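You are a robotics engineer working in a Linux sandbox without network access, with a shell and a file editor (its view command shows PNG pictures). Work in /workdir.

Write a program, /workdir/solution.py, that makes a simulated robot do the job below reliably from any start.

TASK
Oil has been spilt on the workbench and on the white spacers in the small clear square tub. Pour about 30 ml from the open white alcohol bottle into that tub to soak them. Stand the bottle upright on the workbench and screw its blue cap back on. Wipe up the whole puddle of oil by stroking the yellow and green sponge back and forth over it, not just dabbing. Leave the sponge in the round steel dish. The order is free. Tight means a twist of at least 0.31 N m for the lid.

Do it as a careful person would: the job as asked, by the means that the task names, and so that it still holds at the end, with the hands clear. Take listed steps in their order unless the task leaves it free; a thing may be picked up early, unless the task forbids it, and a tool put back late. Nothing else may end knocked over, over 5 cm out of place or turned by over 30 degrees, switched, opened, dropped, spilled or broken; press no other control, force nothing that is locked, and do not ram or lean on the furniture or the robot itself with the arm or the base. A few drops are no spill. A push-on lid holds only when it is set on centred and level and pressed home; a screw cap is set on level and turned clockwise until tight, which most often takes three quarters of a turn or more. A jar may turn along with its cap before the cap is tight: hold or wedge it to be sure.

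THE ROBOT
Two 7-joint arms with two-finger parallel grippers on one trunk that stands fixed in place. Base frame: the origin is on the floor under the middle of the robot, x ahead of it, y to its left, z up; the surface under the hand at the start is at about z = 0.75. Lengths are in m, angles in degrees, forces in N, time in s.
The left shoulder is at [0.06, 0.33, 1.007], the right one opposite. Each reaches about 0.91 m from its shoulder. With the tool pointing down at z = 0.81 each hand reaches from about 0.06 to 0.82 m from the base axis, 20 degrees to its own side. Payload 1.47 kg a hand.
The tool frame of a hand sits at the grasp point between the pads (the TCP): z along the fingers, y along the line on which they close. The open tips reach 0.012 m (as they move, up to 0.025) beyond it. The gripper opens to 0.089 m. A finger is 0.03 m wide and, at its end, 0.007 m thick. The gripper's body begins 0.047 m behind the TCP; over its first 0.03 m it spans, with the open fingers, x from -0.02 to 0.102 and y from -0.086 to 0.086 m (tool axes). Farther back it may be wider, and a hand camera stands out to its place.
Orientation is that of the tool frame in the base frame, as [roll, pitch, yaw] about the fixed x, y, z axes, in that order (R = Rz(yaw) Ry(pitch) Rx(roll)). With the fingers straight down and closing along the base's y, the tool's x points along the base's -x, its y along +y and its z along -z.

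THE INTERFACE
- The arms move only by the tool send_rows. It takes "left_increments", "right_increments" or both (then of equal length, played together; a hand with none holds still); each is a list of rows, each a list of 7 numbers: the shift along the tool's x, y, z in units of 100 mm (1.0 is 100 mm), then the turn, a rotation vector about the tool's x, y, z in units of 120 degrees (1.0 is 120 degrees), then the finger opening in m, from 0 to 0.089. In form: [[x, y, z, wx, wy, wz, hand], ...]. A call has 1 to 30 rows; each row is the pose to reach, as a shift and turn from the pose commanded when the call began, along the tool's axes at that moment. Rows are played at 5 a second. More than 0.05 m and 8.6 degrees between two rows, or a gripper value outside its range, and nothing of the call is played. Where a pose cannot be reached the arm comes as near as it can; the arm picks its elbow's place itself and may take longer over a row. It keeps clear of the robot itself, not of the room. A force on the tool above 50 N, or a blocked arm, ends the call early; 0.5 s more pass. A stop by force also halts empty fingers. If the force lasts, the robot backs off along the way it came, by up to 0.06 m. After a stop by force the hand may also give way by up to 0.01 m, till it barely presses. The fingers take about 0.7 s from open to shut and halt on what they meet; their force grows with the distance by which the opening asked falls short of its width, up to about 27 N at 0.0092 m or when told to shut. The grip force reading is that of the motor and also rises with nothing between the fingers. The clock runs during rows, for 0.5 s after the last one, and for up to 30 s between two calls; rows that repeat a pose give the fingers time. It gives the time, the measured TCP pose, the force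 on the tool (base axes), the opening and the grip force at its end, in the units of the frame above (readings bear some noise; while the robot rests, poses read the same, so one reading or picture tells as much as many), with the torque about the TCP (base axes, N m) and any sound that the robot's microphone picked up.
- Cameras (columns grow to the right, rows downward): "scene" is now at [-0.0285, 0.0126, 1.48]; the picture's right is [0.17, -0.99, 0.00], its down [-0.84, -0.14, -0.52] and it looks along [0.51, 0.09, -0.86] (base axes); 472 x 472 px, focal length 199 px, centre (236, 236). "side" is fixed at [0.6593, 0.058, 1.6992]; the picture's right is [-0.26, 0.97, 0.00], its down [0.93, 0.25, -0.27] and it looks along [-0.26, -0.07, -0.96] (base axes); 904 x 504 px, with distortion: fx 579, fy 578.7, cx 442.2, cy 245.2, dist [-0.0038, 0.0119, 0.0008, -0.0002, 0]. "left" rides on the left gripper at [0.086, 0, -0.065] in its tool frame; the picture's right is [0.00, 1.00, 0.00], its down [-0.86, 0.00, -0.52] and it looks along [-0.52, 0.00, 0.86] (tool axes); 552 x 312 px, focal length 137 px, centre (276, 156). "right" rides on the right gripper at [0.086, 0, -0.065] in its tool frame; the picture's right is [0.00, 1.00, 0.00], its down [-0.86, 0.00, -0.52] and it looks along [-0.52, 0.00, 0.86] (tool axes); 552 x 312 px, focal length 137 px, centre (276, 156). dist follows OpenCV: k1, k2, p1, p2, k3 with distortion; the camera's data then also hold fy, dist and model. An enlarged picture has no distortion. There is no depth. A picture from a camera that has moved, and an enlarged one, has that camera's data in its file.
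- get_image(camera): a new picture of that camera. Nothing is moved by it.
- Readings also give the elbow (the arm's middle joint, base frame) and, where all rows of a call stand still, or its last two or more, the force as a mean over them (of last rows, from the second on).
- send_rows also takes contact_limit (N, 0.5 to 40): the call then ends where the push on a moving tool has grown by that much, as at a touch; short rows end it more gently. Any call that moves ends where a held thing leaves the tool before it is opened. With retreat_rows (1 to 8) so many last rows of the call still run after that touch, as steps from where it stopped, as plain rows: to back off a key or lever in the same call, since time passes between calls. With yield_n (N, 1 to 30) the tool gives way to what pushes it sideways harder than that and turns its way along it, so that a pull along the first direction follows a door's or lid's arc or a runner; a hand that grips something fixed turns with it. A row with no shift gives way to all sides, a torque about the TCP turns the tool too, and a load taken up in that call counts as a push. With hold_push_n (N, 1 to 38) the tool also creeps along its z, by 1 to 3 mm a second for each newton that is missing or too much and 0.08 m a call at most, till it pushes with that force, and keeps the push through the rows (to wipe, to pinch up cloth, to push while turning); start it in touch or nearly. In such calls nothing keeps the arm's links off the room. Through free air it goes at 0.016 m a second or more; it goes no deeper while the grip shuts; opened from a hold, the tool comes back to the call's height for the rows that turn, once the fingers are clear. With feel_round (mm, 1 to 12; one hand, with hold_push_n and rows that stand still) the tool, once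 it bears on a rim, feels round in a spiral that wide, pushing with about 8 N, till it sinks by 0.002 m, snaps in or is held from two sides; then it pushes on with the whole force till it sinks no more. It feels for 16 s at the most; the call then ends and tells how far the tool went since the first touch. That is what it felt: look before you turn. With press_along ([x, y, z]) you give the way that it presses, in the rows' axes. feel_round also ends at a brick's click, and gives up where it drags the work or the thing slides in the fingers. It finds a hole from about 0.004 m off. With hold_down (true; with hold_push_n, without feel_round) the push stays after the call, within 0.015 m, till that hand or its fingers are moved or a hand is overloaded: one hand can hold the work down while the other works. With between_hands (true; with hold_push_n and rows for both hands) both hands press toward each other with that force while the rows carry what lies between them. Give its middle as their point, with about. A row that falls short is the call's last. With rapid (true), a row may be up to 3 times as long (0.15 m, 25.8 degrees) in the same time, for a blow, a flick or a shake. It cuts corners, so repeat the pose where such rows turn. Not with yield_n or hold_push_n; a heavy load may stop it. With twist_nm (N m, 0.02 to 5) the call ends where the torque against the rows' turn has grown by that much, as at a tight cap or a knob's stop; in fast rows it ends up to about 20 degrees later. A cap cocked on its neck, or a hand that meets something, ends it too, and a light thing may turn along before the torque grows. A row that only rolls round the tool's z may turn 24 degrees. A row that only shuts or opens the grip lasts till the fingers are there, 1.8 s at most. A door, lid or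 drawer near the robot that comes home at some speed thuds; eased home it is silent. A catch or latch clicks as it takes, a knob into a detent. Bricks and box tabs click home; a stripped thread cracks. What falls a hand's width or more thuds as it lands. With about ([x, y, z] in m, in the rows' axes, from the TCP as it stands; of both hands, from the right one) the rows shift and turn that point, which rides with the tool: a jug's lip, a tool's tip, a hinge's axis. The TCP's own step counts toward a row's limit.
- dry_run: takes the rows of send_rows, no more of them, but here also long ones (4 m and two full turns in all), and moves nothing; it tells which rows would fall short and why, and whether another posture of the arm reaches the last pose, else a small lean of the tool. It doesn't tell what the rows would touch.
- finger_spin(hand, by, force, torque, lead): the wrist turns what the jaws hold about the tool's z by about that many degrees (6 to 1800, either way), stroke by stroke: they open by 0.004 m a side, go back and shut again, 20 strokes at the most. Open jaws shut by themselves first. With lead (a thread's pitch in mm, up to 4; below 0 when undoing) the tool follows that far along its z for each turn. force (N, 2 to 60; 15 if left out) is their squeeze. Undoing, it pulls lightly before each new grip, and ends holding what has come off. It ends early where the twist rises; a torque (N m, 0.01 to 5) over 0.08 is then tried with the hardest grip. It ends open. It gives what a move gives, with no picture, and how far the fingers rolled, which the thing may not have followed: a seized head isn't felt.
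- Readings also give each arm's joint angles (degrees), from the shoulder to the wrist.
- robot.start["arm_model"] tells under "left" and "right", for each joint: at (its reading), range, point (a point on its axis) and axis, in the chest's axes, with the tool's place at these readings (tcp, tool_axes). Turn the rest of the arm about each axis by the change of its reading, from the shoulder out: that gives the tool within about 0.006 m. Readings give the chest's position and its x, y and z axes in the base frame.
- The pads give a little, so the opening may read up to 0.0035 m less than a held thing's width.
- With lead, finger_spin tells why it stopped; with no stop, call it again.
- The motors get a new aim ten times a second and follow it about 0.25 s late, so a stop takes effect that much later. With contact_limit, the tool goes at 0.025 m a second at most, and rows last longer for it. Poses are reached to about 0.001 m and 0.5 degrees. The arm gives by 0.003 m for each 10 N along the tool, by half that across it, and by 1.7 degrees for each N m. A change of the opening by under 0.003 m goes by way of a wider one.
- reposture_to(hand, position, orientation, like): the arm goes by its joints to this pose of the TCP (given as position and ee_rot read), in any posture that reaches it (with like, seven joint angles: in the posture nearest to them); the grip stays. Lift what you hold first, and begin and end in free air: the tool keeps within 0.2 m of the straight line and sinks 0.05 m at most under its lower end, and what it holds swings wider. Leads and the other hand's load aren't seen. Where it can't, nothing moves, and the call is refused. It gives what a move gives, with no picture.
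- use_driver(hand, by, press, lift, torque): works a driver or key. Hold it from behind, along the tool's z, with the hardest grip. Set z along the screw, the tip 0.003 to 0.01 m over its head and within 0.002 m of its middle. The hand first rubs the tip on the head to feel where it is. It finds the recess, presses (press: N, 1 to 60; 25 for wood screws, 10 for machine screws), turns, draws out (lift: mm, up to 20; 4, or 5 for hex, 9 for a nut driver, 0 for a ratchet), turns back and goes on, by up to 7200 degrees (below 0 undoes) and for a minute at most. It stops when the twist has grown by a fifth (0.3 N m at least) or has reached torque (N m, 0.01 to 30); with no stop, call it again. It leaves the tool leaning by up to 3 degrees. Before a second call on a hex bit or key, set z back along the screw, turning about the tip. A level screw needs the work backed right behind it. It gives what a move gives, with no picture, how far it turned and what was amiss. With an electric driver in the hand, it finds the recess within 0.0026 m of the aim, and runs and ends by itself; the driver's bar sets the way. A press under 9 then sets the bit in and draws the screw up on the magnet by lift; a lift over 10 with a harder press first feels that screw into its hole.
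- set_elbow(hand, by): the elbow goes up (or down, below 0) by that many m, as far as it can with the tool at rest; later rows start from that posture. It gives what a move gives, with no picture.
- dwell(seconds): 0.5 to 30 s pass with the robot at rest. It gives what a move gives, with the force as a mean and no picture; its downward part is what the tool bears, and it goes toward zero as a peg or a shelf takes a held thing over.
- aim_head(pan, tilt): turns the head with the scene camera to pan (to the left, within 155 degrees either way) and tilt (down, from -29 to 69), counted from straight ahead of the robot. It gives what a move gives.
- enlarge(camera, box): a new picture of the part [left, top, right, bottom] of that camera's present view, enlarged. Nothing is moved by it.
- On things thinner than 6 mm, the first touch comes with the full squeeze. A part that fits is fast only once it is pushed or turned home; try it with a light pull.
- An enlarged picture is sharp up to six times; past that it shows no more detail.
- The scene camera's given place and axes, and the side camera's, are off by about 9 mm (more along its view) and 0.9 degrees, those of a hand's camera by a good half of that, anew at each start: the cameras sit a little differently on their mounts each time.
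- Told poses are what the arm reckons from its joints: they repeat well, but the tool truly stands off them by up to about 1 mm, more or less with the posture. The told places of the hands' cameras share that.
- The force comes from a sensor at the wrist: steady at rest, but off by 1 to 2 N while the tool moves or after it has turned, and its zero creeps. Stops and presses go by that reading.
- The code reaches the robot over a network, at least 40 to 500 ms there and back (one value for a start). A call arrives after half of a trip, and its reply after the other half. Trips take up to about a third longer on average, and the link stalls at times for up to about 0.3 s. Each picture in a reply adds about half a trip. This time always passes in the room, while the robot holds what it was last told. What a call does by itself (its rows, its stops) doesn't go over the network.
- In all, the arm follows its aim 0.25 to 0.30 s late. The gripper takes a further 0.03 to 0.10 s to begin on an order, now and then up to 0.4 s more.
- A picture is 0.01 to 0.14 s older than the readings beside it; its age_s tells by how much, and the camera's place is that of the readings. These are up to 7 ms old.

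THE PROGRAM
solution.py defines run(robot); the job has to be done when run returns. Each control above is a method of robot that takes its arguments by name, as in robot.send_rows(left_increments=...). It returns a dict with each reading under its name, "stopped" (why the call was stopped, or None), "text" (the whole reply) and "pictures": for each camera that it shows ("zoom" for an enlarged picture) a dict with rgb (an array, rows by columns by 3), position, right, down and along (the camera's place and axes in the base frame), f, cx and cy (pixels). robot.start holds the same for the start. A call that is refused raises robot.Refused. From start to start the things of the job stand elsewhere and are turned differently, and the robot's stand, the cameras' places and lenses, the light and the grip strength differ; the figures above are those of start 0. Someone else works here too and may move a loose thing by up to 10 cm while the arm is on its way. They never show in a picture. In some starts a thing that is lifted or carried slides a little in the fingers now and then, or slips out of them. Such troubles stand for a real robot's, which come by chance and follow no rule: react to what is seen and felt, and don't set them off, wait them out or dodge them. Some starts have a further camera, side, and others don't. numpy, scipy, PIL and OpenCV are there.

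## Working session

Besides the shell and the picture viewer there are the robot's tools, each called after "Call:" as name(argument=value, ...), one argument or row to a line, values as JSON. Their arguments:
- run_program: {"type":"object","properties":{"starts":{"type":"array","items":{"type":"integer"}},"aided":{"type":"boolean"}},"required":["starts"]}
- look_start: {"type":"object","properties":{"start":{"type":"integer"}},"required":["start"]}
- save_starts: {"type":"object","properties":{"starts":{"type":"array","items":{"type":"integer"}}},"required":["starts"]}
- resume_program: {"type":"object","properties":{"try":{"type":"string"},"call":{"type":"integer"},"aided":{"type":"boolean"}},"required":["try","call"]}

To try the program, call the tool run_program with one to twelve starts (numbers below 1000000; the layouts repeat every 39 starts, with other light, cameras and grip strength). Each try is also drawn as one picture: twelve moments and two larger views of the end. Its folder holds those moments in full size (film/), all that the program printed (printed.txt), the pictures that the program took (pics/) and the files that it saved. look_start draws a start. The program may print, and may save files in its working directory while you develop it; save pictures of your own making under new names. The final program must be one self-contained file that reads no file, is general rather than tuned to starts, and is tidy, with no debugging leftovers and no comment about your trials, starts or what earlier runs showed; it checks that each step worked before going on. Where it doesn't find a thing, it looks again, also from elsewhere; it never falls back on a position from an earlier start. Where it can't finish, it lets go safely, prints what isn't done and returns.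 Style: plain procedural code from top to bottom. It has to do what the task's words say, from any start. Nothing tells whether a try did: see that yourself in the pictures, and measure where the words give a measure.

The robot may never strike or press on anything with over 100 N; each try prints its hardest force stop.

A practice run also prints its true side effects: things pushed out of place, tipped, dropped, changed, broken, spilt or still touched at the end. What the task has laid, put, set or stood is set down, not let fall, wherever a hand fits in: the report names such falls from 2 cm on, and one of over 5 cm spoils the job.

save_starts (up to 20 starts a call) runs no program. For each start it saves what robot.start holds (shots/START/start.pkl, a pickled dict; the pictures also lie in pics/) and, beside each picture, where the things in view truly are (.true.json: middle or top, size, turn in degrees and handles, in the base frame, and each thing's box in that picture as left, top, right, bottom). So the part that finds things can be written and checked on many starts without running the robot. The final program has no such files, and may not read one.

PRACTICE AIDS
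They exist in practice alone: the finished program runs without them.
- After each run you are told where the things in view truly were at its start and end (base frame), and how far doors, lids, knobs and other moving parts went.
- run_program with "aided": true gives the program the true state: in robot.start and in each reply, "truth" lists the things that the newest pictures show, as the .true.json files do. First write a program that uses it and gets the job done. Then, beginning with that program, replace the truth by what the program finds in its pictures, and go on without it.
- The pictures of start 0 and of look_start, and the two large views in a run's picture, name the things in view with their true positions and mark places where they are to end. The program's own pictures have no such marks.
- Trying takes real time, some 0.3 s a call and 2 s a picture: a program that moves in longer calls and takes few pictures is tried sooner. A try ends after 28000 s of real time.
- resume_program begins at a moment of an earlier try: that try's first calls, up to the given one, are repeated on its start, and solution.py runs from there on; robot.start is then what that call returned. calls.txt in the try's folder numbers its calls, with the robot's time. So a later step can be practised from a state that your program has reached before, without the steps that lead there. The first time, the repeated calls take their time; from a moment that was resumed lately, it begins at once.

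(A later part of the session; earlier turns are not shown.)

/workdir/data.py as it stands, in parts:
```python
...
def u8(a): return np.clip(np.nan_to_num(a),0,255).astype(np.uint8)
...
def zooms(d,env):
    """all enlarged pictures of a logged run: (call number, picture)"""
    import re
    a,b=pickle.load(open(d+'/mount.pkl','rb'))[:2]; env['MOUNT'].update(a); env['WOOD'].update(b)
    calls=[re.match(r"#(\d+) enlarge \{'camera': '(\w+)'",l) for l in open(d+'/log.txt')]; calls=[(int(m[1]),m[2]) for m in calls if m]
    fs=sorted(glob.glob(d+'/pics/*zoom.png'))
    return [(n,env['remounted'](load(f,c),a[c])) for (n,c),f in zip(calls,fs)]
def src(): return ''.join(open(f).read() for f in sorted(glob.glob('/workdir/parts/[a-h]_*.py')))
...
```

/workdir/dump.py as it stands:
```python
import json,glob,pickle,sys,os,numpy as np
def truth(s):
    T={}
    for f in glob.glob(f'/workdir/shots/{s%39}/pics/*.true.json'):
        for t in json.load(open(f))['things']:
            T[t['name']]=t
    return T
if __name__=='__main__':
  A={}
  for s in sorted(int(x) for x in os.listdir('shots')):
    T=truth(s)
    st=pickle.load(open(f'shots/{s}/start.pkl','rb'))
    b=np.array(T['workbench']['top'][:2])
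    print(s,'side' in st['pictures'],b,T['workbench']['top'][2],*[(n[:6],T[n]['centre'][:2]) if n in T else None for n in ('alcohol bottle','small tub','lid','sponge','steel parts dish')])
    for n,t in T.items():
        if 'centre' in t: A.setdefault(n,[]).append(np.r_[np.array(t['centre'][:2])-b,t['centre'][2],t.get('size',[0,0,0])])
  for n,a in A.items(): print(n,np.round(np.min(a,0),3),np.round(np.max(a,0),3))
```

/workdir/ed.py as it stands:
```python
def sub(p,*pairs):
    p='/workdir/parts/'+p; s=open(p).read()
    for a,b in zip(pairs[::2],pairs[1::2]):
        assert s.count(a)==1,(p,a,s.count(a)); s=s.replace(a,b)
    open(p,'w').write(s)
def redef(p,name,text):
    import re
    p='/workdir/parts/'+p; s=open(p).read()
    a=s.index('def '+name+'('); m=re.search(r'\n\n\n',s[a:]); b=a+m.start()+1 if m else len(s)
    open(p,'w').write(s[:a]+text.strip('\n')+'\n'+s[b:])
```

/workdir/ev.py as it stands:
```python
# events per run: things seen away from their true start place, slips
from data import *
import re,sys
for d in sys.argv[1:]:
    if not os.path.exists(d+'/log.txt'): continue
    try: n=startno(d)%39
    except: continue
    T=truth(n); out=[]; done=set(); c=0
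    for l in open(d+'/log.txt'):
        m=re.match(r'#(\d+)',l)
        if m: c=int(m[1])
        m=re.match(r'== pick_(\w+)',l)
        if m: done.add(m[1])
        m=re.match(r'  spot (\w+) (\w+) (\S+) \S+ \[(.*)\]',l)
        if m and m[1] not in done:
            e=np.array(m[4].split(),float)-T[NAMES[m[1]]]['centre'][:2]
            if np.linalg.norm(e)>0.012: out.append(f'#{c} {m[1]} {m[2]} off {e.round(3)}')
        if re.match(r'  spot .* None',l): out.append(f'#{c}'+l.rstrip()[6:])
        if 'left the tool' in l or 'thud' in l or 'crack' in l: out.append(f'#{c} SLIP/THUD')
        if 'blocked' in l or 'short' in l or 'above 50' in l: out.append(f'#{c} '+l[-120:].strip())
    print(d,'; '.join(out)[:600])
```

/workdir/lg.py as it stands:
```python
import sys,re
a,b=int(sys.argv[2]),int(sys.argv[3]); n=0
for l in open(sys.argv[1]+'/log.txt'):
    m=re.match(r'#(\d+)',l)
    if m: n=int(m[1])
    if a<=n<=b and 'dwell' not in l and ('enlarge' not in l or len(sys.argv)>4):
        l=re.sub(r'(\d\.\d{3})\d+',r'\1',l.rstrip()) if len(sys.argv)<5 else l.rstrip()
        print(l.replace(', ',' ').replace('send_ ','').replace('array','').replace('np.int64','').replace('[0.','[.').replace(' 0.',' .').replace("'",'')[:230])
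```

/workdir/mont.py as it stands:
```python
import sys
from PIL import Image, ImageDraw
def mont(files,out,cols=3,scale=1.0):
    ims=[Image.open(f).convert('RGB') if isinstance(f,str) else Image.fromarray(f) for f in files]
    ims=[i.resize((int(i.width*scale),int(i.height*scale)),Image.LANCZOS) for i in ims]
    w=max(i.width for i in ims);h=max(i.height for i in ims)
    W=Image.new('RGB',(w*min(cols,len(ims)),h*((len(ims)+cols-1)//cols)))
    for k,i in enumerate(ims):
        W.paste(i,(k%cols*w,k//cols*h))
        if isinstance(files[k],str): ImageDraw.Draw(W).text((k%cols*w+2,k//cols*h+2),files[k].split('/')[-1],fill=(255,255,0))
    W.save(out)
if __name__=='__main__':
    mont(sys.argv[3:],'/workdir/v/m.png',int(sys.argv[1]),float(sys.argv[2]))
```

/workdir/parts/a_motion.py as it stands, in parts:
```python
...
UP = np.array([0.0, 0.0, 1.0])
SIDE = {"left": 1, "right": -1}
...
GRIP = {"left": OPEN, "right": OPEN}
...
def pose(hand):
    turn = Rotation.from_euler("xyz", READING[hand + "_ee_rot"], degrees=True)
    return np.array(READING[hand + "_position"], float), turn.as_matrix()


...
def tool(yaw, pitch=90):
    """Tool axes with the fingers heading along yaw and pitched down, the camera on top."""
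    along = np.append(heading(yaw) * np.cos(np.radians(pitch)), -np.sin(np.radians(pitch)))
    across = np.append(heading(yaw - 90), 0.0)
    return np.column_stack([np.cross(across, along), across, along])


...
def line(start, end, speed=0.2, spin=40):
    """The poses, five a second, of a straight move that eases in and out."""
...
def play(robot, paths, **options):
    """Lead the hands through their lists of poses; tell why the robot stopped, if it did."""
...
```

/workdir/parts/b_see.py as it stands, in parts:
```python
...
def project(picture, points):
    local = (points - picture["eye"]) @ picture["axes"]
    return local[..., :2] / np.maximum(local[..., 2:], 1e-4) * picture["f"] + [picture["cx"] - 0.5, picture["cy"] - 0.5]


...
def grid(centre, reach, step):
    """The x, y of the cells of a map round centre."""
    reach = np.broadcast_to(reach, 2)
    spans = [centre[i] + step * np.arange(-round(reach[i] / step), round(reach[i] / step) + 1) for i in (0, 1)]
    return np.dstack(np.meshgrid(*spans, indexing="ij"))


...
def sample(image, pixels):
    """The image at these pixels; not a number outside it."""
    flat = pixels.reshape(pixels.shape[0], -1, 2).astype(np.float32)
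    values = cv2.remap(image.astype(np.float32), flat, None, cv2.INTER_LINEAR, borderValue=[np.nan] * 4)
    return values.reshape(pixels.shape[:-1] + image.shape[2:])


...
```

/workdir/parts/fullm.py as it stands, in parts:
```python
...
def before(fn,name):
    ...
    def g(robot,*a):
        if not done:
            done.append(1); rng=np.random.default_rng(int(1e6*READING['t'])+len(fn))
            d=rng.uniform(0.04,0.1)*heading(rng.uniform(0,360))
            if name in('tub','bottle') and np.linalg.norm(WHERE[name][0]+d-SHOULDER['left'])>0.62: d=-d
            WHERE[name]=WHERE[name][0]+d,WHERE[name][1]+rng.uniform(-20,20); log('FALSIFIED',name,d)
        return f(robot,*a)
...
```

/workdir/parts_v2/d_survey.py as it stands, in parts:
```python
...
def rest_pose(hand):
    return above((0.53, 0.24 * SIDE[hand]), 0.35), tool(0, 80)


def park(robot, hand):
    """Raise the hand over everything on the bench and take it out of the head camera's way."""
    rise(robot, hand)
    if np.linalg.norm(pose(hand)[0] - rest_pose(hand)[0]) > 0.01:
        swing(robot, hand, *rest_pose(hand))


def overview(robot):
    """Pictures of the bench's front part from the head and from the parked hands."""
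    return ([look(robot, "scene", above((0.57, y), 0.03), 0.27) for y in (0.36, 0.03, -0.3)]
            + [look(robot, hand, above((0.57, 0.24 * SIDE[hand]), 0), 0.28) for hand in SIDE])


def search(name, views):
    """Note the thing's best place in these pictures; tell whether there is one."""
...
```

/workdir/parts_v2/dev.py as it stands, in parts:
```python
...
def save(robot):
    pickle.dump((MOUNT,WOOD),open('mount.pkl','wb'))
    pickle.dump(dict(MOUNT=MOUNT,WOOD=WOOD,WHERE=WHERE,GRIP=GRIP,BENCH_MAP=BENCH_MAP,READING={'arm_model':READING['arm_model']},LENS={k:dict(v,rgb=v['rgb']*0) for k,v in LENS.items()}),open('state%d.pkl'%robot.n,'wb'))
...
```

Call:
run_program(
  starts=[2391,2516,2635,2761,2880,2998],
)

```text
start 2391: the program ran to its end; ended at 392 s after 187 calls; force stops 0; side effects: none; picture: runs/037_start2391/film.png
truly, at the start (base frame, m): alcohol bottle middle [0.494, 0.073, 0.824], turned 130.0 degrees; small tub middle [0.612, 0.339, 0.771], turned 177.0 degrees; workbench top [0.82, -0.2, 0.75], turned -90.0 degrees; sponge middle [0.5, -0.417, 0.766]; steel parts dish middle [0.637, -0.373, 0.765], turned 94.0 degrees; lid middle [0.51, -0.01, 0.758], turned -90.0 degrees; nylon spacer middle [0.612, 0.337, 0.76], turned 177.0 degrees; nylon spacer middle [0.601, 0.352, 0.76], turned 177.0 degrees; nylon spacer middle [0.625, 0.35, 0.76], turned 177.0 degrees; checker button middle [0.732, 0.222, 0.768], slid to -0.0 (shut 0.0, open 0.002); bench scale tare button middle [0.724, 0.03, 0.769], slid to -0.0 (shut 0.0, open 0.002)
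truly, at the end (base frame, m): alcohol bottle middle [0.532, 0.212, 0.824], turned 139.0 degrees; small tub middle [0.612, 0.339, 0.771], turned 177.0 degrees; workbench top [0.82, -0.2, 0.75], turned -90.0 degrees; sponge middle [0.64, -0.374, 0.778]; steel parts dish middle [0.638, -0.374, 0.765], turned 94.0 degrees; lid middle [0.532, 0.212, 0.894], turned 33.0 degrees; nylon spacer middle [0.612, 0.337, 0.76], turned 177.0 degrees; nylon spacer middle [0.601, 0.352, 0.76], turned 177.0 degrees; nylon spacer middle [0.625, 0.351, 0.76], turned 177.0 degrees; checker button middle [0.732, 0.222, 0.768], slid to -0.0 (shut 0.0, open 0.002); pack checker middle [0.766, 0.222, 0.769], turned -90.0 degrees; wire offcut middle [0.764, -0.276, 0.751], turned -33.0 degrees; wire offcut middle [0.735, -0.36, 0.751], turned -69.0 degrees; charger switch middle [0.792, 0.313, 0.772], slid to 0.0 (shut 0.0, open 0.01); bench scale tare button middle [0.724, 0.03, 0.769], slid to -0.0 (shut 0.0, open 0.002); green motor driver board middle [0.8, -0.355, 0.775], turned -90.0 degrees
truly, parts that move: checker button slides from 0 (shut) to 2 (open) mm: -0 at the start, -0 to -0 on the way, -0 at the end; bench scale tare button slides from 0 (shut) to 2 (open) mm: -0 at the start, -0 to -0 on the way, -0 at the end; sprung jaw of the board holder slides from 0 (shut) to 14 (open) mm: 3.8 at the start, 3.8 to 3.8 on the way, 3.8 at the end; charger switch slides from 0 (shut) to 10 (open) mm: 0 at the start, 0 to 0 on the way, 0 at the end; top drawer unit drawer slides from 0 (shut) to 455 (open) mm: 0 at the start, 0 to 0 on the way, 0 at the end; brass wool slides from 0 (shut) to 10 (open) mm: -0 at the start, -0 to -0 on the way, -0 at the end; brass insert slides from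 0 (shut) to 6 (open) mm: 0 at the start, 0 to 0 on the way, 0 at the end; rotary tool switch slides from 0 (shut) to 10 (open) mm: 0 at the start, 0 to 0 on the way, 0 at the end

start 2516: the program ran to its end; ended at 406 s after 193 calls; force stops 0; side effects: none; picture: runs/037_start2516/film.png
truly, at the start (base frame, m): alcohol bottle middle [0.535, 0.367, 0.824], turned -126.0 degrees; small tub middle [0.556, 0.468, 0.771], turned 20.0 degrees; workbench top [0.77, -0.1, 0.75], turned -90.0 degrees; sponge middle [0.479, -0.33, 0.766]; steel parts dish middle [0.501, -0.191, 0.765], turned -30.0 degrees; nylon spacer middle [0.549, 0.453, 0.76], turned 20.0 degrees; nylon spacer middle [0.555, 0.47, 0.76], turned 20.0 degrees; nylon spacer middle [0.571, 0.461, 0.76], turned 20.0 degrees; lid middle [0.46, 0.09, 0.758], turned -90.0 degrees; checker button middle [0.682, 0.322, 0.768], slid to -0.0 (shut 0.0, open 0.002); charger switch middle [0.742, 0.413, 0.772], slid to 0.0 (shut 0.0, open 0.01); pack charger plug middle [0.81, 0.608, 0.87], turned 0.0 degrees; pack checker middle [0.716, 0.322, 0.769], turned -90.0 degrees
truly, at the end (base frame, m): alcohol bottle middle [0.532, 0.213, 0.824], turned -145.0 degrees; small tub middle [0.556, 0.468, 0.771], turned 20.0 degrees; workbench top [0.77, -0.1, 0.75], turned -90.0 degrees; sponge middle [0.503, -0.19, 0.778]; steel parts dish middle [0.502, -0.191, 0.765], turned -30.0 degrees; lid middle [0.532, 0.213, 0.894], turned 30.0 degrees; checker button middle [0.682, 0.322, 0.768], slid to -0.0 (shut 0.0, open 0.002); bench scale tare button middle [0.674, 0.13, 0.769], slid to -0.0 (shut 0.0, open 0.002); green motor driver board middle [0.75, -0.255, 0.775], turned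 -90.0 degrees; pack checker middle [0.716, 0.322, 0.769], turned -90.0 degrees; sprung jaw of the board holder middle [0.75, -0.293, 0.769], slid to 0.0038 (shut 0.0, open 0.014); nylon spacer middle [0.549, 0.453, 0.76], turned 20.0 degrees; nylon spacer middle [0.571, 0.46, 0.76], turned 20.0 degrees; board holder middle [0.75, -0.255, 0.763], turned -90.0 degrees; nylon spacer middle [0.555, 0.47, 0.76], turned 20.0 degrees; bench scale middle [0.76, 0.185, 0.759], turned -90.0 degrees
truly, parts that move: checker button slides from 0 (shut) to 2 (open) mm: -0 at the start, -0 to -0 on the way, -0 at the end; charger switch slides from 0 (shut) to 10 (open) mm: 0 at the start, 0 to 0 on the way, 0 at the end; sprung jaw of the board holder slides from 0 (shut) to 14 (open) mm: 3.8 at the start, 3.8 to 3.8 on the way, 3.8 at the end; rotary tool switch slides from 0 (shut) to 10 (open) mm: 0 at the start, 0 to 0 on the way, 0 at the end; bench scale tare button slides from 0 (shut) to 2 (open) mm: -0 at the start, -0 to -0 on the way, -0 at the end; top drawer unit drawer slides from 0 (shut) to 455 (open) mm: 0 at the start, 0 to 0 on the way, 0 at the end; sanding drum turns from 0 (shut) to 360 (open) degrees: -0 at the start, -0 to -0 on the way, -0 at the end

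start 2635: the program ran to its end; ended at 435 s after 177 calls; force stops 0; side effects: none; picture: runs/037_start2635/film.png
truly, at the start (base frame, m): alcohol bottle middle [0.53, 0.1, 0.824], turned -90.0 degrees; small tub middle [0.53, 0.22, 0.771], turned -90.0 degrees; workbench top [0.77, -0.15, 0.75], turned -90.0 degrees; sponge middle [0.51, -0.2, 0.766]; steel parts dish middle [0.64, -0.17, 0.765], turned -90.0 degrees; nylon spacer middle [0.518, 0.232, 0.76], turned -90.0 degrees; nylon spacer middle [0.518, 0.208, 0.76], turned -90.0 degrees; nylon spacer middle [0.532, 0.22, 0.76], turned -90.0 degrees; lid middle [0.46, 0.04, 0.758], turned -90.0 degrees; checker button middle [0.682, 0.272, 0.768], slid to -0.0 (shut 0.0, open 0.002); bench scale tare button middle [0.674, 0.08, 0.769], slid to -0.0 (shut 0.0, open 0.002); pack checker middle [0.716, 0.272, 0.769], turned -90.0 degrees
truly, at the end (base frame, m): alcohol bottle middle [0.485, 0.382, 0.824], turned -47.0 degrees; small tub middle [0.53, 0.22, 0.771], turned -90.0 degrees; workbench top [0.77, -0.15, 0.75], turned -90.0 degrees; sponge middle [0.642, -0.17, 0.778]; steel parts dish middle [0.64, -0.17, 0.765], turned -90.0 degrees; lid middle [0.485, 0.382, 0.894], turned 47.0 degrees; nylon spacer middle [0.518, 0.232, 0.76], turned -90.0 degrees; nylon spacer middle [0.532, 0.22, 0.76], turned -90.0 degrees; nylon spacer middle [0.518, 0.208, 0.76], turned -90.0 degrees; checker button middle [0.682, 0.272, 0.768], slid to -0.0 (shut 0.0, open 0.002); wire offcut middle [0.685, -0.31, 0.751], turned -69.0 degrees; pack checker middle [0.716, 0.272, 0.769], turned -90.0 degrees; wire offcut middle [0.714, -0.226, 0.751], turned -33.0 degrees; bench scale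 tare button middle [0.674, 0.08, 0.769], slid to -0.0 (shut 0.0, open 0.002); green motor driver board middle [0.75, -0.305, 0.775], turned -90.0 degrees; charger switch middle [0.742, 0.363, 0.772], slid to 0.0 (shut 0.0, open 0.01)
truly, parts that move: checker button slides from 0 (shut) to 2 (open) mm: -0 at the start, -0 to -0 on the way, -0 at the end; bench scale tare button slides from 0 (shut) to 2 (open) mm: -0 at the start, -0 to -0 on the way, -0 at the end; sprung jaw of the board holder slides from 0 (shut) to 14 (open) mm: 3.8 at the start, 3.8 to 3.8 on the way, 3.8 at the end; rotary tool switch slides from 0 (shut) to 10 (open) mm: 0 at the start, 0 to 0 on the way, 0 at the end; charger switch slides from 0 (shut) to 10 (open) mm: 0 at the start, 0 to 0 on the way, 0 at the end; top drawer unit drawer slides from 0 (shut) to 455 (open) mm: 0 at the start, 0 to 0 on the way, 0 at the end

start 2761: the program ran to its end; ended at 447 s after 182 calls; force stops 0; side effects: none; picture: runs/037_start2761/film.png
truly, at the start (base frame, m): alcohol bottle middle [0.48, 0.05, 0.824], turned -90.0 degrees; small tub middle [0.48, 0.17, 0.771], turned -90.0 degrees; workbench top [0.72, -0.2, 0.75], turned -90.0 degrees; sponge middle [0.46, -0.25, 0.766]; steel parts dish middle [0.59, -0.22, 0.765], turned -90.0 degrees; nylon spacer middle [0.468, 0.158, 0.76], turned -90.0 degrees; nylon spacer middle [0.468, 0.182, 0.76], turned -90.0 degrees; nylon spacer middle [0.482, 0.17, 0.76], turned -90.0 degrees; lid middle [0.41, -0.01, 0.758], turned -90.0 degrees; bench scale tare button middle [0.624, 0.03, 0.769], slid to -0.0 (shut 0.0, open 0.002); pack checker middle [0.666, 0.222, 0.769], turned -90.0 degrees; bench scale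 middle [0.71, 0.085, 0.759], turned -90.0 degrees; wire offcut middle [0.664, -0.276, 0.751], turned -33.0 degrees; wire offcut middle [0.635, -0.36, 0.751], turned -69.0 degrees; green motor driver board middle [0.7, -0.355, 0.775], turned -90.0 degrees; board holder middle [0.7, -0.355, 0.763], turned -90.0 degrees
truly, at the end (base frame, m): alcohol bottle middle [0.533, 0.331, 0.824], turned -56.0 degrees; small tub middle [0.48, 0.17, 0.771], turned -90.0 degrees; workbench top [0.72, -0.2, 0.75], turned -90.0 degrees; sponge middle [0.593, -0.221, 0.778]; steel parts dish middle [0.591, -0.222, 0.765], turned -90.0 degrees; lid middle [0.533, 0.331, 0.894], turned 58.0 degrees; checker button middle [0.632, 0.222, 0.768], slid to -0.0 (shut 0.0, open 0.002); nylon spacer middle [0.468, 0.182, 0.76], turned -90.0 degrees; nylon spacer middle [0.481, 0.169, 0.76], turned -90.0 degrees; nylon spacer middle [0.468, 0.158, 0.76], turned -90.0 degrees; pack checker middle [0.666, 0.222, 0.769], turned -90.0 degrees; charger switch middle [0.692, 0.313, 0.772], slid to 0.0 (shut 0.0, open 0.01); wire offcut middle [0.664, -0.276, 0.751], turned -33.0 degrees; wire offcut middle [0.635, -0.36, 0.751], turned -69.0 degrees; green motor driver board middle [0.7, -0.355, 0.775], turned -90.0 degrees; board holder middle [0.7, -0.355, 0.763], turned -90.0 degrees
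truly, parts that move: bench scale tare button slides from 0 (shut) to 2 (open) mm: -0 at the start, -0 to -0 on the way, -0 at the end; sprung jaw of the board holder slides from 0 (shut) to 14 (open) mm: 3.8 at the start, 3.8 to 3.8 on the way, 3.8 at the end; checker button slides from 0 (shut) to 2 (open) mm: -0 at the start, -0 to -0 on the way, -0 at the end; charger switch slides from 0 (shut) to 10 (open) mm: 0 at the start, 0 to 0 on the way, 0 at the end; top drawer unit drawer slides from 0 (shut) to 455 (open) mm: 0 at the start, 0 to 0 on the way, 0 at the end; rotary tool switch slides from 0 (shut) to 10 (open) mm: 0 at the start, 0 to 0 on the way, 0 at the end; heat dial turns from 0 (shut) to 180 (open) degrees: 0 at the start, 0 to 0 on the way, 0 at the end

start 2880: the program ran to its end; ended at 371 s after 183 calls; force stops 0; side effects: none; picture: runs/037_start2880/film.png
truly, at the start (base frame, m): alcohol bottle middle [0.477, 0.264, 0.824], turned -165.0 degrees; small tub middle [0.625, 0.391, 0.771], turned 20.0 degrees; workbench top [0.82, -0.2, 0.75], turned -90.0 degrees; sponge middle [0.497, -0.408, 0.766]; steel parts dish middle [0.641, -0.349, 0.765], turned 179.0 degrees; lid middle [0.51, -0.01, 0.758], turned -90.0 degrees; bench scale tare button middle [0.724, 0.03, 0.769], slid to -0.0 (shut 0.0, open 0.002)
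truly, at the end (base frame, m): alcohol bottle middle [0.532, 0.214, 0.824], turned -177.0 degrees; small tub middle [0.625, 0.391, 0.771], turned 20.0 degrees; workbench top [0.82, -0.2, 0.75], turned -90.0 degrees; sponge middle [0.498, -0.406, 0.766]; steel parts dish middle [0.641, -0.349, 0.765], turned 179.0 degrees; lid middle [0.532, 0.214, 0.894], turned 35.0 degrees; checker button middle [0.732, 0.222, 0.768], slid to -0.0 (shut 0.0, open 0.002); pack checker middle [0.766, 0.222, 0.769], turned -90.0 degrees; wire offcut middle [0.735, -0.36, 0.751], turned -69.0 degrees; charger switch middle [0.792, 0.313, 0.772], slid to 0.0 (shut 0.0, open 0.01); bench scale tare button middle [0.724, 0.03, 0.769], slid to -0.0 (shut 0.0, open 0.002); green motor driver board middle [0.8, -0.355, 0.775], turned -90.0 degrees
truly, parts that move: bench scale tare button slides from 0 (shut) to 2 (open) mm: -0 at the start, -0 to -0 on the way, -0 at the end; sprung jaw of the board holder slides from 0 (shut) to 14 (open) mm: 3.8 at the start, 3.8 to 3.8 on the way, 3.8 at the end; checker button slides from 0 (shut) to 2 (open) mm: -0 at the start, -0 to -0 on the way, -0 at the end; charger switch slides from 0 (shut) to 10 (open) mm: 0 at the start, 0 to 0 on the way, 0 at the end; top drawer unit drawer slides from 0 (shut) to 455 (open) mm: 0 at the start, 0 to 0 on the way, 0 at the end; sanding drum turns from 0 (shut) to 360 (open) degrees: -0 at the start, -0 to -0 on the way, -0 at the end; rotary tool switch slides from 0 (shut) to 10 (open) mm: 0 at the start, 0 to 0 on the way, 0 at the end; brass wool slides from 0 (shut) to 10 (open) mm: -0 at the start, -0 to -0 on the way, -0 at the end
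Not done: leaving the sponge in the dish (the dish is nowhere to be seen).

start 2998: the program ran to its end; ended at 417 s after 195 calls; force stops 0; side effects: none; picture: runs/037_start2998/film.png
truly, at the start (base frame, m): alcohol bottle middle [0.489, 0.332, 0.824], turned 144.0 degrees; small tub middle [0.444, 0.431, 0.771], turned -111.0 degrees; workbench top [0.77, -0.1, 0.75], turned -90.0 degrees; sponge middle [0.482, -0.293, 0.766]; steel parts dish middle [0.616, 0.022, 0.765], turned 178.0 degrees; nylon spacer middle [0.446, 0.43, 0.76], turned -111.0 degrees; nylon spacer middle [0.437, 0.446, 0.76], turned -111.0 degrees; nylon spacer middle [0.429, 0.424, 0.76], turned -111.0 degrees; lid middle [0.46, 0.09, 0.758], turned -90.0 degrees; checker button middle [0.682, 0.322, 0.768], slid to -0.0 (shut 0.0, open 0.002); charger switch middle [0.742, 0.413, 0.772], slid to 0.0 (shut 0.0, open 0.01); pack checker middle [0.716, 0.322, 0.769], turned -90.0 degrees; pack charger plug middle [0.81, 0.608, 0.87], turned 0.0 degrees; pack charger middle [0.761, 0.45, 0.769], turned -90.0 degrees; pack charger cord middle [0.797, 0.572, 0.776]
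truly, at the end (base frame, m): alcohol bottle middle [0.535, 0.212, 0.824], turned 120.0 degrees; small tub middle [0.444, 0.431, 0.771], turned -111.0 degrees; workbench top [0.77, -0.1, 0.75], turned -90.0 degrees; sponge middle [0.619, 0.02, 0.778]; steel parts dish middle [0.618, 0.02, 0.765], turned 177.0 degrees; lid middle [0.535, 0.212, 0.894], turned 13.0 degrees; checker button middle [0.682, 0.322, 0.768], slid to -0.0 (shut 0.0, open 0.002); bench scale tare button middle [0.674, 0.13, 0.769], slid to -0.0 (shut 0.0, open 0.002); green motor driver board middle [0.75, -0.255, 0.775], turned -90.0 degrees; pack checker middle [0.716, 0.322, 0.769], turned -90.0 degrees; nylon spacer middle [0.446, 0.43, 0.76], turned -111.0 degrees; nylon spacer middle [0.429, 0.424, 0.76], turned -111.0 degrees; sprung jaw of the board holder middle [0.75, -0.293, 0.769], slid to 0.0038 (shut 0.0, open 0.014); board holder middle [0.75, -0.255, 0.763], turned -90.0 degrees; nylon spacer middle [0.437, 0.446, 0.76], turned -111.0 degrees; bench scale middle [0.76, 0.185, 0.759], turned -90.0 degrees
truly, parts that move: checker button slides from 0 (shut) to 2 (open) mm: -0 at the start, -0 to -0 on the way, -0 at the end; charger switch slides from 0 (shut) to 10 (open) mm: 0 at the start, 0 to 0 on the way, 0 at the end; sprung jaw of the board holder slides from 0 (shut) to 14 (open) mm: 3.8 at the start, 3.8 to 3.8 on the way, 3.8 at the end; rotary tool switch slides from 0 (shut) to 10 (open) mm: 0 at the start, 0 to 0 on the way, 0 at the end; bench scale tare button slides from 0 (shut) to 2 (open) mm: -0 at the start, -0 to -0 on the way, -0 at the end; top drawer unit drawer slides from 0 (shut) to 455 (open) mm: 0 at the start, 0 to 0 on the way, 0 at the end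; heat dial turns from 0 (shut) to 180 (open) degrees: 0 at the start, 0 to 0 on the way, 0 at the end
```

```bash
cd /workdir; for d in runs/037_*; do echo $d; awk '/FALSIFIED/{printf "\n  %s", $0; n=0; f=1} f&&/ spot /{printf " | %s %s %s", $3,$4,$5; if($5!="None")f=0}' $d/log.txt | sed 's/FALSIFIED//'; echo; done; grep -n -A30 'FALSIFIED dish' runs/037_start2880/log.txt | grep -v enlarge | cut -c1-110 | head -12;  fs=""; for d in runs/037_start*; do fs="$fs $(ls $d/oil1??.png)"; done; python3 mont.py 3 0.8 $fs
```

```text
runs/037_start2391

   bottle [0.0395 0.0753] | left 0.02 None | left 0.13 0.63
   tub [0.0556 0.0489] | left 0.02 None | left 0.13 0.44
   cap [ 0.0201 -0.0971] | left 0.02 None | left 0.13 0.96
   bottle [ 0.068  -0.0214] | left 0.02 None | left 0.13 0.86
   sponge [-0.0014 -0.0602] | right 0.02 0.52
   dish [ 0.0469 -0.0602] | right 0.02 None | right 0.13 None | scene 0.02 None | scene 0.13 0.53
runs/037_start2516

   bottle [0.0699 0.0188] | left 0.02 None | left 0.13 None | scene 0.02 None | scene 0.13 None | scene 0.25 0.77
   tub [-0.04    0.0421] | left 0.02 0.42
   cap [-0.0689 -0.0577] | left 0.02 None | left 0.13 0.93
   bottle [ 0.027  -0.0719] | left 0.02 None | left 0.13 0.88
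   sponge [ 0.0561 -0.0236] | right 0.02 0.78
   dish [ 0.0606 -0.0349] | right 0.02 None | right 0.13 None | scene 0.02 None | scene 0.13 0.60
runs/037_start2635

   bottle [ 0.03   -0.0471] | left 0.02 None | left 0.13 0.80
   tub [0.0898 0.029 ] | left 0.02 None | left 0.13 0.39
   cap [0.0106 0.0812] | left 0.02 None | left 0.13 0.91
   bottle [-0.0249 -0.0715] | left 0.02 None | left 0.13 0.85
   sponge [-0.0799 -0.0053] | right 0.02 None | right 0.13 0.86
   dish [0.0157 0.0508] | right 0.02 0.42
runs/037_start2761

   bottle [0.0242 0.0713] | left 0.02 None | left 0.13 None | scene 0.02 None | scene 0.13 0.80
   tub [-0.0232 -0.0559] | left 0.02 0.46
   cap [ 0.0607 -0.0103] | left 0.02 0.82
   bottle [ 0.0662 -0.0052] | left 0.02 None | left 0.13 0.84
   sponge [ 0.0395 -0.0702] | right 0.02 None | right 0.13 0.88
   dish [ 0.0684 -0.022 ] | right 0.02 None | right 0.13 0.42
runs/037_start2880

   bottle [0.0087 0.0659] | left 0.02 None | left 0.13 0.70
   tub [ 0.0112 -0.0411] | left 0.02 0.62
   cap [-0.07   -0.0032] | left 0.02 None | left 0.13 0.88
   bottle [0.0128 0.0627] | left 0.02 0.84
   sponge [-0.0172 -0.0673] | right 0.02 None | right 0.13 0.85
   dish [-0.0588 -0.0678] | right 0.02 None | right 0.13 None | scene 0.02 None | scene 0.13 None
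runs/037_start2998

   bottle [0.0699 0.0188] | left 0.02 None | left 0.13 None | scene 0.02 None | scene 0.13 None | scene 0.25 0.81
   tub [0.0907 0.0119] | left 0.02 None | left 0.13 None | scene 0.02 None | scene 0.13 0.41
   cap [-0.0314  0.0565] | left 0.02 0.82
   bottle [-0.0198  0.0966] | left 0.02 None | left 0.13 0.70
   sponge [-0.0168  0.0406] | right 0.02 0.78
   dish [-0.0252  0.0738] | right 0.02 None | right 0.13 0.47
226:FALSIFIED dish [-0.0588 -0.0678]
227-#153 repos  t 335.7 R [0.5749, -0.3308, 0.9999] [180, 0, -84] F [0.3, 0.1, -0.5] Mz 0.0 w 46.8 6.0 q [4, 7
228-#154 send_  t 337.9 R [0.5749, -0.3315, 0.89] [180, 0, -84] F [0.5, -0.1, -0.5] Mz 0.01 w 46.8 5.4 q [0, 1
230-  spot dish right 0.02 None
232-  spot dish right 0.13 None
234-  spot dish scene 0.02 None
236-  spot dish scene 0.13 None
237-== fresh_views -> <generator object fresh_views at 0x7fbe465fb120>
238-#159 send_  t 339.8 L [0.53, 0.2402, 1.1001] [180, -10, 0] F [-0.3, 0.1, 0.0] Mz -0.01 w 55.1 0.1 q [6, -8
244-#165 send_  t 343.6 L [0.6102, 0.3198, 1.0597] [180, -10, 0] F [-0.1, 0.1, 0.1] Mz -0.01 w 55.1 0.1 q [1, 
250-#171 send_  t 347.6 L [0.4494, 0.1407, 1.0597] [-180, -10, 0] F [-0.2, 0.1, -0.1] Mz -0.01 w 55.1 0.0 q [1
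256-#177 send_  t 350.9 R [0.5744, -0.3316, 1.0003] [-180, 0, -84] F [0.4, 0.4, -1.1] Mz 0.01 w 46.8 5.5 q [0,
```

View /workdir/v/m.png

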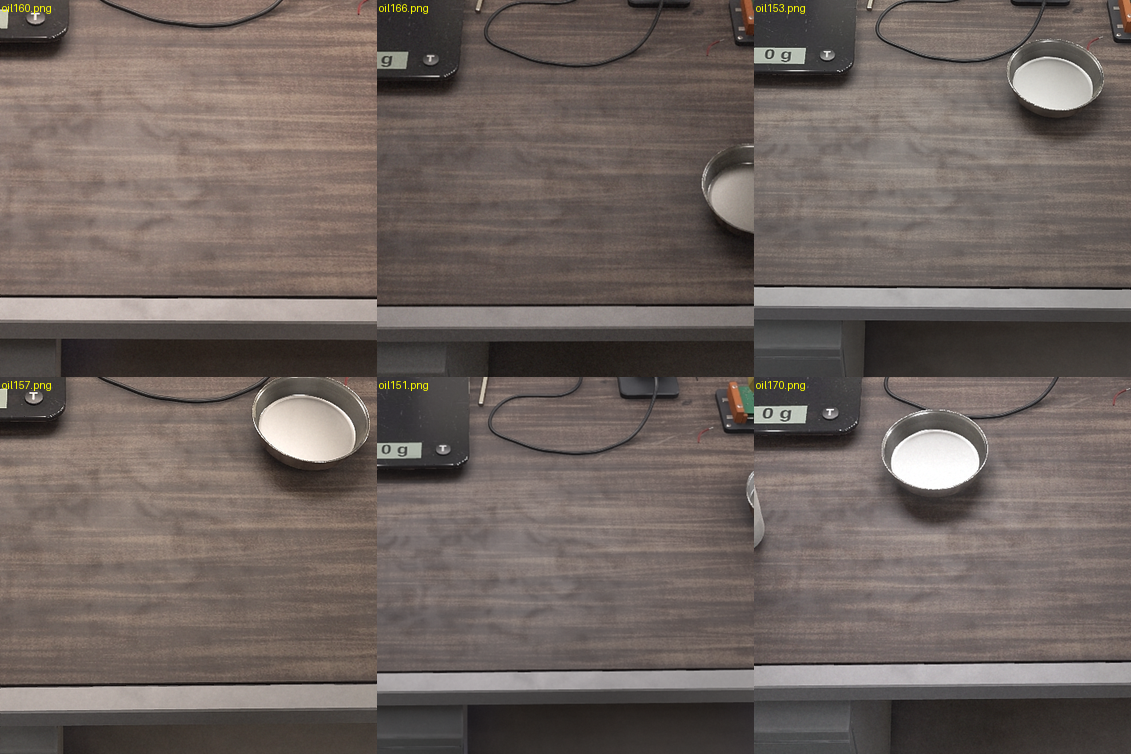

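```bash
cd /workdir && python3 - <<'E'
from ed import *
redef('d_survey.py','fresh_views','''
def fresh_views(robot):
    """New overviews, one after the other, with the hands at different places; one that steadies the bottle stays."""
    hands = list(SIDE) if GRIP["right"] else ["left"]
    for hand in hands:
        park(robot, hand)
    for shift in ((0, 0, 0), (0.08, 0.08, -0.04), (-0.08, -0.1, -0.04)):
        play(robot, {hand: line(pose(hand), (rest_pose(hand)[0] + shift, rest_pose(hand)[1])) for hand in hands})
        yield overview(robot)
''')
E
python3 ev.py runs/0[0-3]*_start* | grep -E "SLIP|blocked|short|above" | cut -c1-200; for d in runs/0[23]*_start*; do [ -f $d/log.txt ] && grep -q "POUR" $d/log.txt && echo -n "$(basename $d | cut -c10-):$(grep POUR $d/log.txt | awk '$4>0{print $3; exit}') "; done
```

```text
runs/014_start3 #8 ed as far as the arm can: row 8 (row 8: joint 5, 6 at its end (1 is at the shoulder); short by 0.001 m and 4.0 degrees)
runs/018_start3 #21 SLIP/THUD
runs/020_start26 #64 d out of reach, approached as far as the arm can: row 2 (row 2: the arm is stretched; short by 0.008 m and 0.0 degrees); #65 nd out of reach, approached as far as the arm can: row
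runs/022_start26 #6 d out of reach, approached as far as the arm can: row 2 (row 2: the arm is stretched; short by 0.001 m and 8.0 degrees); #8 d out of reach, approached as far as the arm can: row 2 
runs/023_start15 #15 tub right off [ 0.117 -0.126]; #92 SLIP/THUD; #93 SLIP/THUD; #97 cap left 0.02 None; #98 cap left 0.13 None; #99 cap scene 0.02 None; #100 cap scene 0.13 None
26:85.6 34:85.6 11:85.6 15:84.4 32:85.6 10:85.6 13:85.6 14:85.6 16:85.6 17:85.6 18:85.6 7:85.6 8:88.0 1197:85.6 136:85.6 195007:84.4 1978:85.6 216:85.6 296:85.6 39037:88.0 3929:85.6 453:85.6 532:85.6 7830:85.6 806:86.8 1025:85.6 1146:85.6 1280:85.6 1403:85.6 1483:85.6 1602:85.6 1721:85.6 429:85.6 548:88.0 667:85.6 786:85.6 906:85.6 2391:85.6 2516:85.6 2635:85.6 2761:85.6 2880:85.6 2998:86.8 
```

```bash
cd /workdir && cat > t21.py <<'E'
from data import *
import sys,re
def log(*a): pass
exec(src())
ims=[]
for d in sys.argv[1:]:
    Z=dict(zooms(d,globals())); L=open(d+'/log.txt').read().split('\n'); row=[]
    for i,l in enumerate(L):
        if l.startswith('POUR'):
            n=int(re.match(r'#(\d+)',L[i-2])[1]); t=float(l.split()[2])
            m=re.search(r'L (\[.*?\])',L[i-3]); pos=np.array(eval(m[1])); ax=tool(0,35+t-6)
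            g=grid((0,0),(0.028,0.02),0.0004)
            up=ax@(tool(0,35).T@UP); fw=ax@(tool(0,35).T@[1,0,0])
            P=pos+(0.055+g[...,:1])*up+g[...,1:]*fw
            im=u8(sample(Z[n]['rgb'],project(Z[n],P))).transpose(1,0,2).copy(); im[50,::3]=255,0,0; im[::3,102]=255,0,0
            cv2.putText(im,'%.1f %.0f'%(t,float(l.split()[3])),(2,12),0,0.4,(255,255,0)); row.append(im)
    row=row[:1]+row[-8:]; ims.append(np.hstack(row))
Image.fromarray(np.vstack(ims)).save('v/m.png')
E
python3 t21.py runs/024_start8 runs/026_start39037 runs/026_start195007 runs/026_start806 runs/030_start548 runs/037_start2998 runs/030_start786
```

```text
(no output)
```

View /workdir/v/m.png

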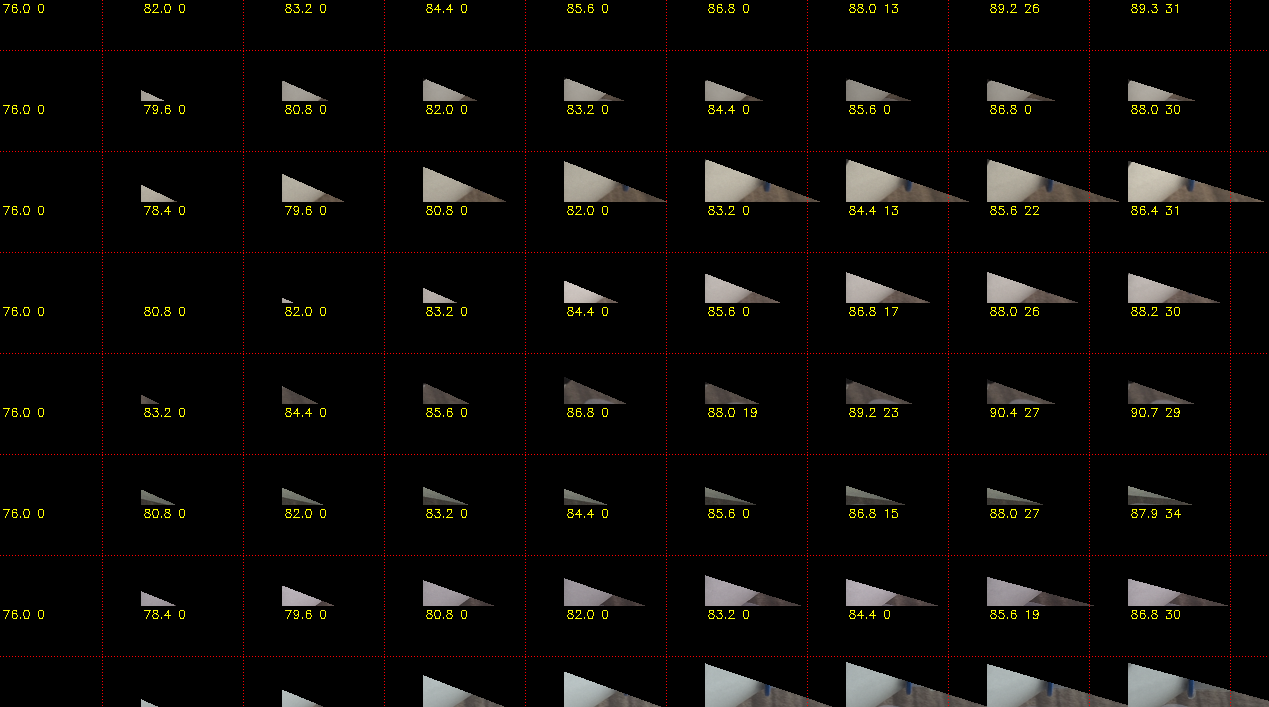

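```bash
cd /workdir && cat > t22.py <<'E'
from data import *
import sys,re
def log(*a): pass
exec(src())
ims=[]
for d in sys.argv[1:]:
    Z=dict(zooms(d,globals())); L=open(d+'/log.txt').read().split('\n'); row=[]
    for i,l in enumerate(L):
        if l.startswith('POUR'):
            n=int(re.match(r'#(\d+)',L[i-2])[1]); t=float(l.split()[2])
            im=cv2.resize(Z[n]['rgb'][:,116:436],(256,250))
            cv2.putText(im,'%.1f %.0f'%(t,float(l.split()[3])),(2,12),0,0.4,(255,255,0)); row.append(im)
    ims.append(np.hstack(row[-5:]))
Image.fromarray(np.vstack(ims)).save('v/m.png')
E
python3 t22.py runs/026_start39037 runs/030_start548 runs/037_start2998 runs/030_start1403; python3 lg.py runs/030_start548 20 62 | grep -E ' L |POUR' | cut -c1-100 | sed -n '1,6p;22,40p'
```

```text
#20 {contact_limit: 5} t 60.4 L [.630 .403 .830] [-180 -55 27] F [-0.3 -0.2 .0] Mz .02 w 88.9 .1 q [
#21  t 61.9 L [.630 .403 .830] [180 -55 28] F [-1.1 .2 .1] Mz -0.02 w 53.3 24.9 q [-3 34 12 131 46 -
#22  t 64.8 L [.630 .404 .94] [-180 -55 27] F [-0.3 -0.2 -2.2] Mz .01 w 52.8 25.2 q [2 17 9 128 68 -
#25 repos  t 66.8 L [.684 .385 .945] [170 -47 19] F [-0.6 -0.2 -1.3] Mz .03 w 52.8 24.4 q [-1 15 5 1
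#26 repos  t 68.2 L [.683 .389 .943] [170 -36 7] F [-0.6 -1.0 -0.2] Mz .11 w 52.8 25.2 q [-10 13 5 1
#27 repos  t 70.9 L [.531 .522 .941] [180 3 0] F [-0.1 -1.1 -0.3] Mz -0.01 w 52.8 24.0 q [-20 10 -1 
#47  t 118.3 L [.524 .521 .821] [-180 23 0] F [.2 -1.8 -0.2] Mz -0.11 w 52.8 23.9 q [-16 33 -2 94 -6
POUR tilt 84.4 0
#49  t 123.2 L [.524 .520 .822] [180 25 0] F [.6 -1.6 .0] Mz -0.11 w 52.8 24.3 q [-16 34 -2 92 -6 76
POUR tilt 85.6 0
#51  t 128.1 L [.524 .521 .823] [-180 26 0] F [.3 -1.6 -0.2] Mz -0.12 w 52.8 24.0 q [-16 35 -3 91 -6
POUR tilt 86.8 0
#53  t 132.9 L [.524 .521 .823] [180 27 0] F [.4 -2.0 .4] Mz -0.14 w 52.8 23.9 q [-17 36 0 88 -7 80 
POUR tilt 88.0 19.493
#55  t 137.7 L [.524 .520 .823] [-180 28 0] F [.2 -1.5 .2] Mz -0.12 w 52.0 22.6 q [-17 37 -1 87 -8 8
POUR tilt 89.2 22.626
#57  t 142.4 L [.524 .521 .824] [180 29 0] F [.5 -1.5 .2] Mz -0.12 w 52.0 22.5 q [-17 38 -1 86 -8 83
POUR tilt 90.4 26.803
#59  t 146.9 L [.525 .520 .824] [-180 30 0] F [.4 -2.0 .5] Mz -0.16 w 52.0 23.0 q [-17 38 -1 85 -8 8
POUR tilt 90.7 28.892
#61  t 150.5 L [.525 .521 .940] [-180 3 0] F [.2 -1.0 .1] Mz -0.01 w 52.0 22.6 q [-21 9 0 108 -1 64 
```

View /workdir/v/m.png

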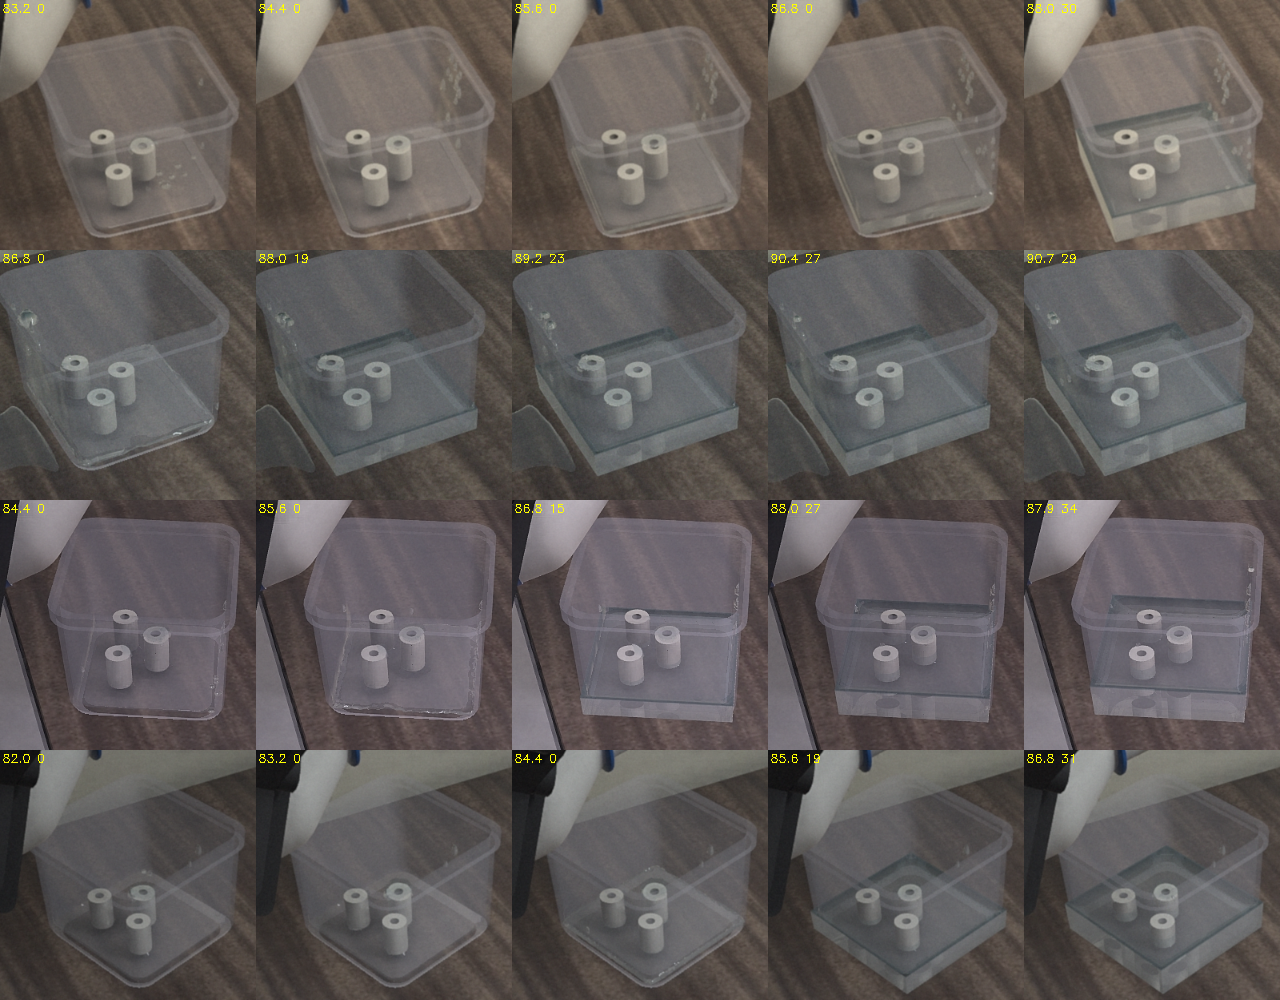

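```bash
cd /workdir && ls runs/030_start548/film; python3 - <<'E'
from data import *
import re
def log(*a): pass
exec(src())
fs=[]
for d in ('runs/030_start548','runs/030_start1403','runs/024_start8','runs/026_start806','runs/037_start2998'):
    Z=[(n,p) for n,p in zooms(d,globals()) if p['camera']=='left' and 20<n<90]
    print(d,[n for n,p in Z])
    for n,p in Z[:2] if '548' in d else Z[-1:] if 0 else [z for z in Z if z[0]<50][-1:]:
        f='v/%s_%d.png'%(d.split('start')[1],n); Image.fromarray(p['rgb']).save(f); fs.append(f)
os.system('python3 mont.py 3 0.8 '+' '.join(fs))
E
for d in runs/02[3-6]*_start* runs/03[07]*_start*; do grep -q POUR $d/log.txt && echo "$(basename $d | cut -c10-): $(awk '/== pour/{exit} / L \[/{for(i=1;i<NF;i++) if($i=="w" && $(i+1)<60 && ($(i+1)-p)^2>0.05){printf "%s:%s ",$1,$(i+1); p=$(i+1)}}' $d/log.txt)"; done | awk 'NF>2'
```

```text
00_0s.png
01_12s.png
02_60s.png
03_78s.png
04_104s.png
05_133s.png
06_151s.png
07_181s.png
08_213s.png
09_254s.png
10_311s.png
11_362s.png
runs/030_start548 [29, 32, 75, 81, 83, 87]
runs/030_start1403 [29, 32, 67, 73, 77, 80]
runs/024_start8 [29, 32, 73, 80, 84, 87]
runs/026_start806 [29, 32, 71, 78, 82, 85]
runs/037_start2998 [30, 34, 44, 45, 51, 54]
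15: #21:52.7 #22:23.2 #30:52.0 
7: #21:53.2 #53:52.8 
39037: #21:53.6 #33:53.2 
806: #21:52.4 #22:52.0 
548: #21:53.3 #22:52.8 #55:52.0 
906: #21:52.1 #26:51.7 #27:52.1 #33:51.7 #37:52.1 
2998: #36:53.6 #65:53.2 
```

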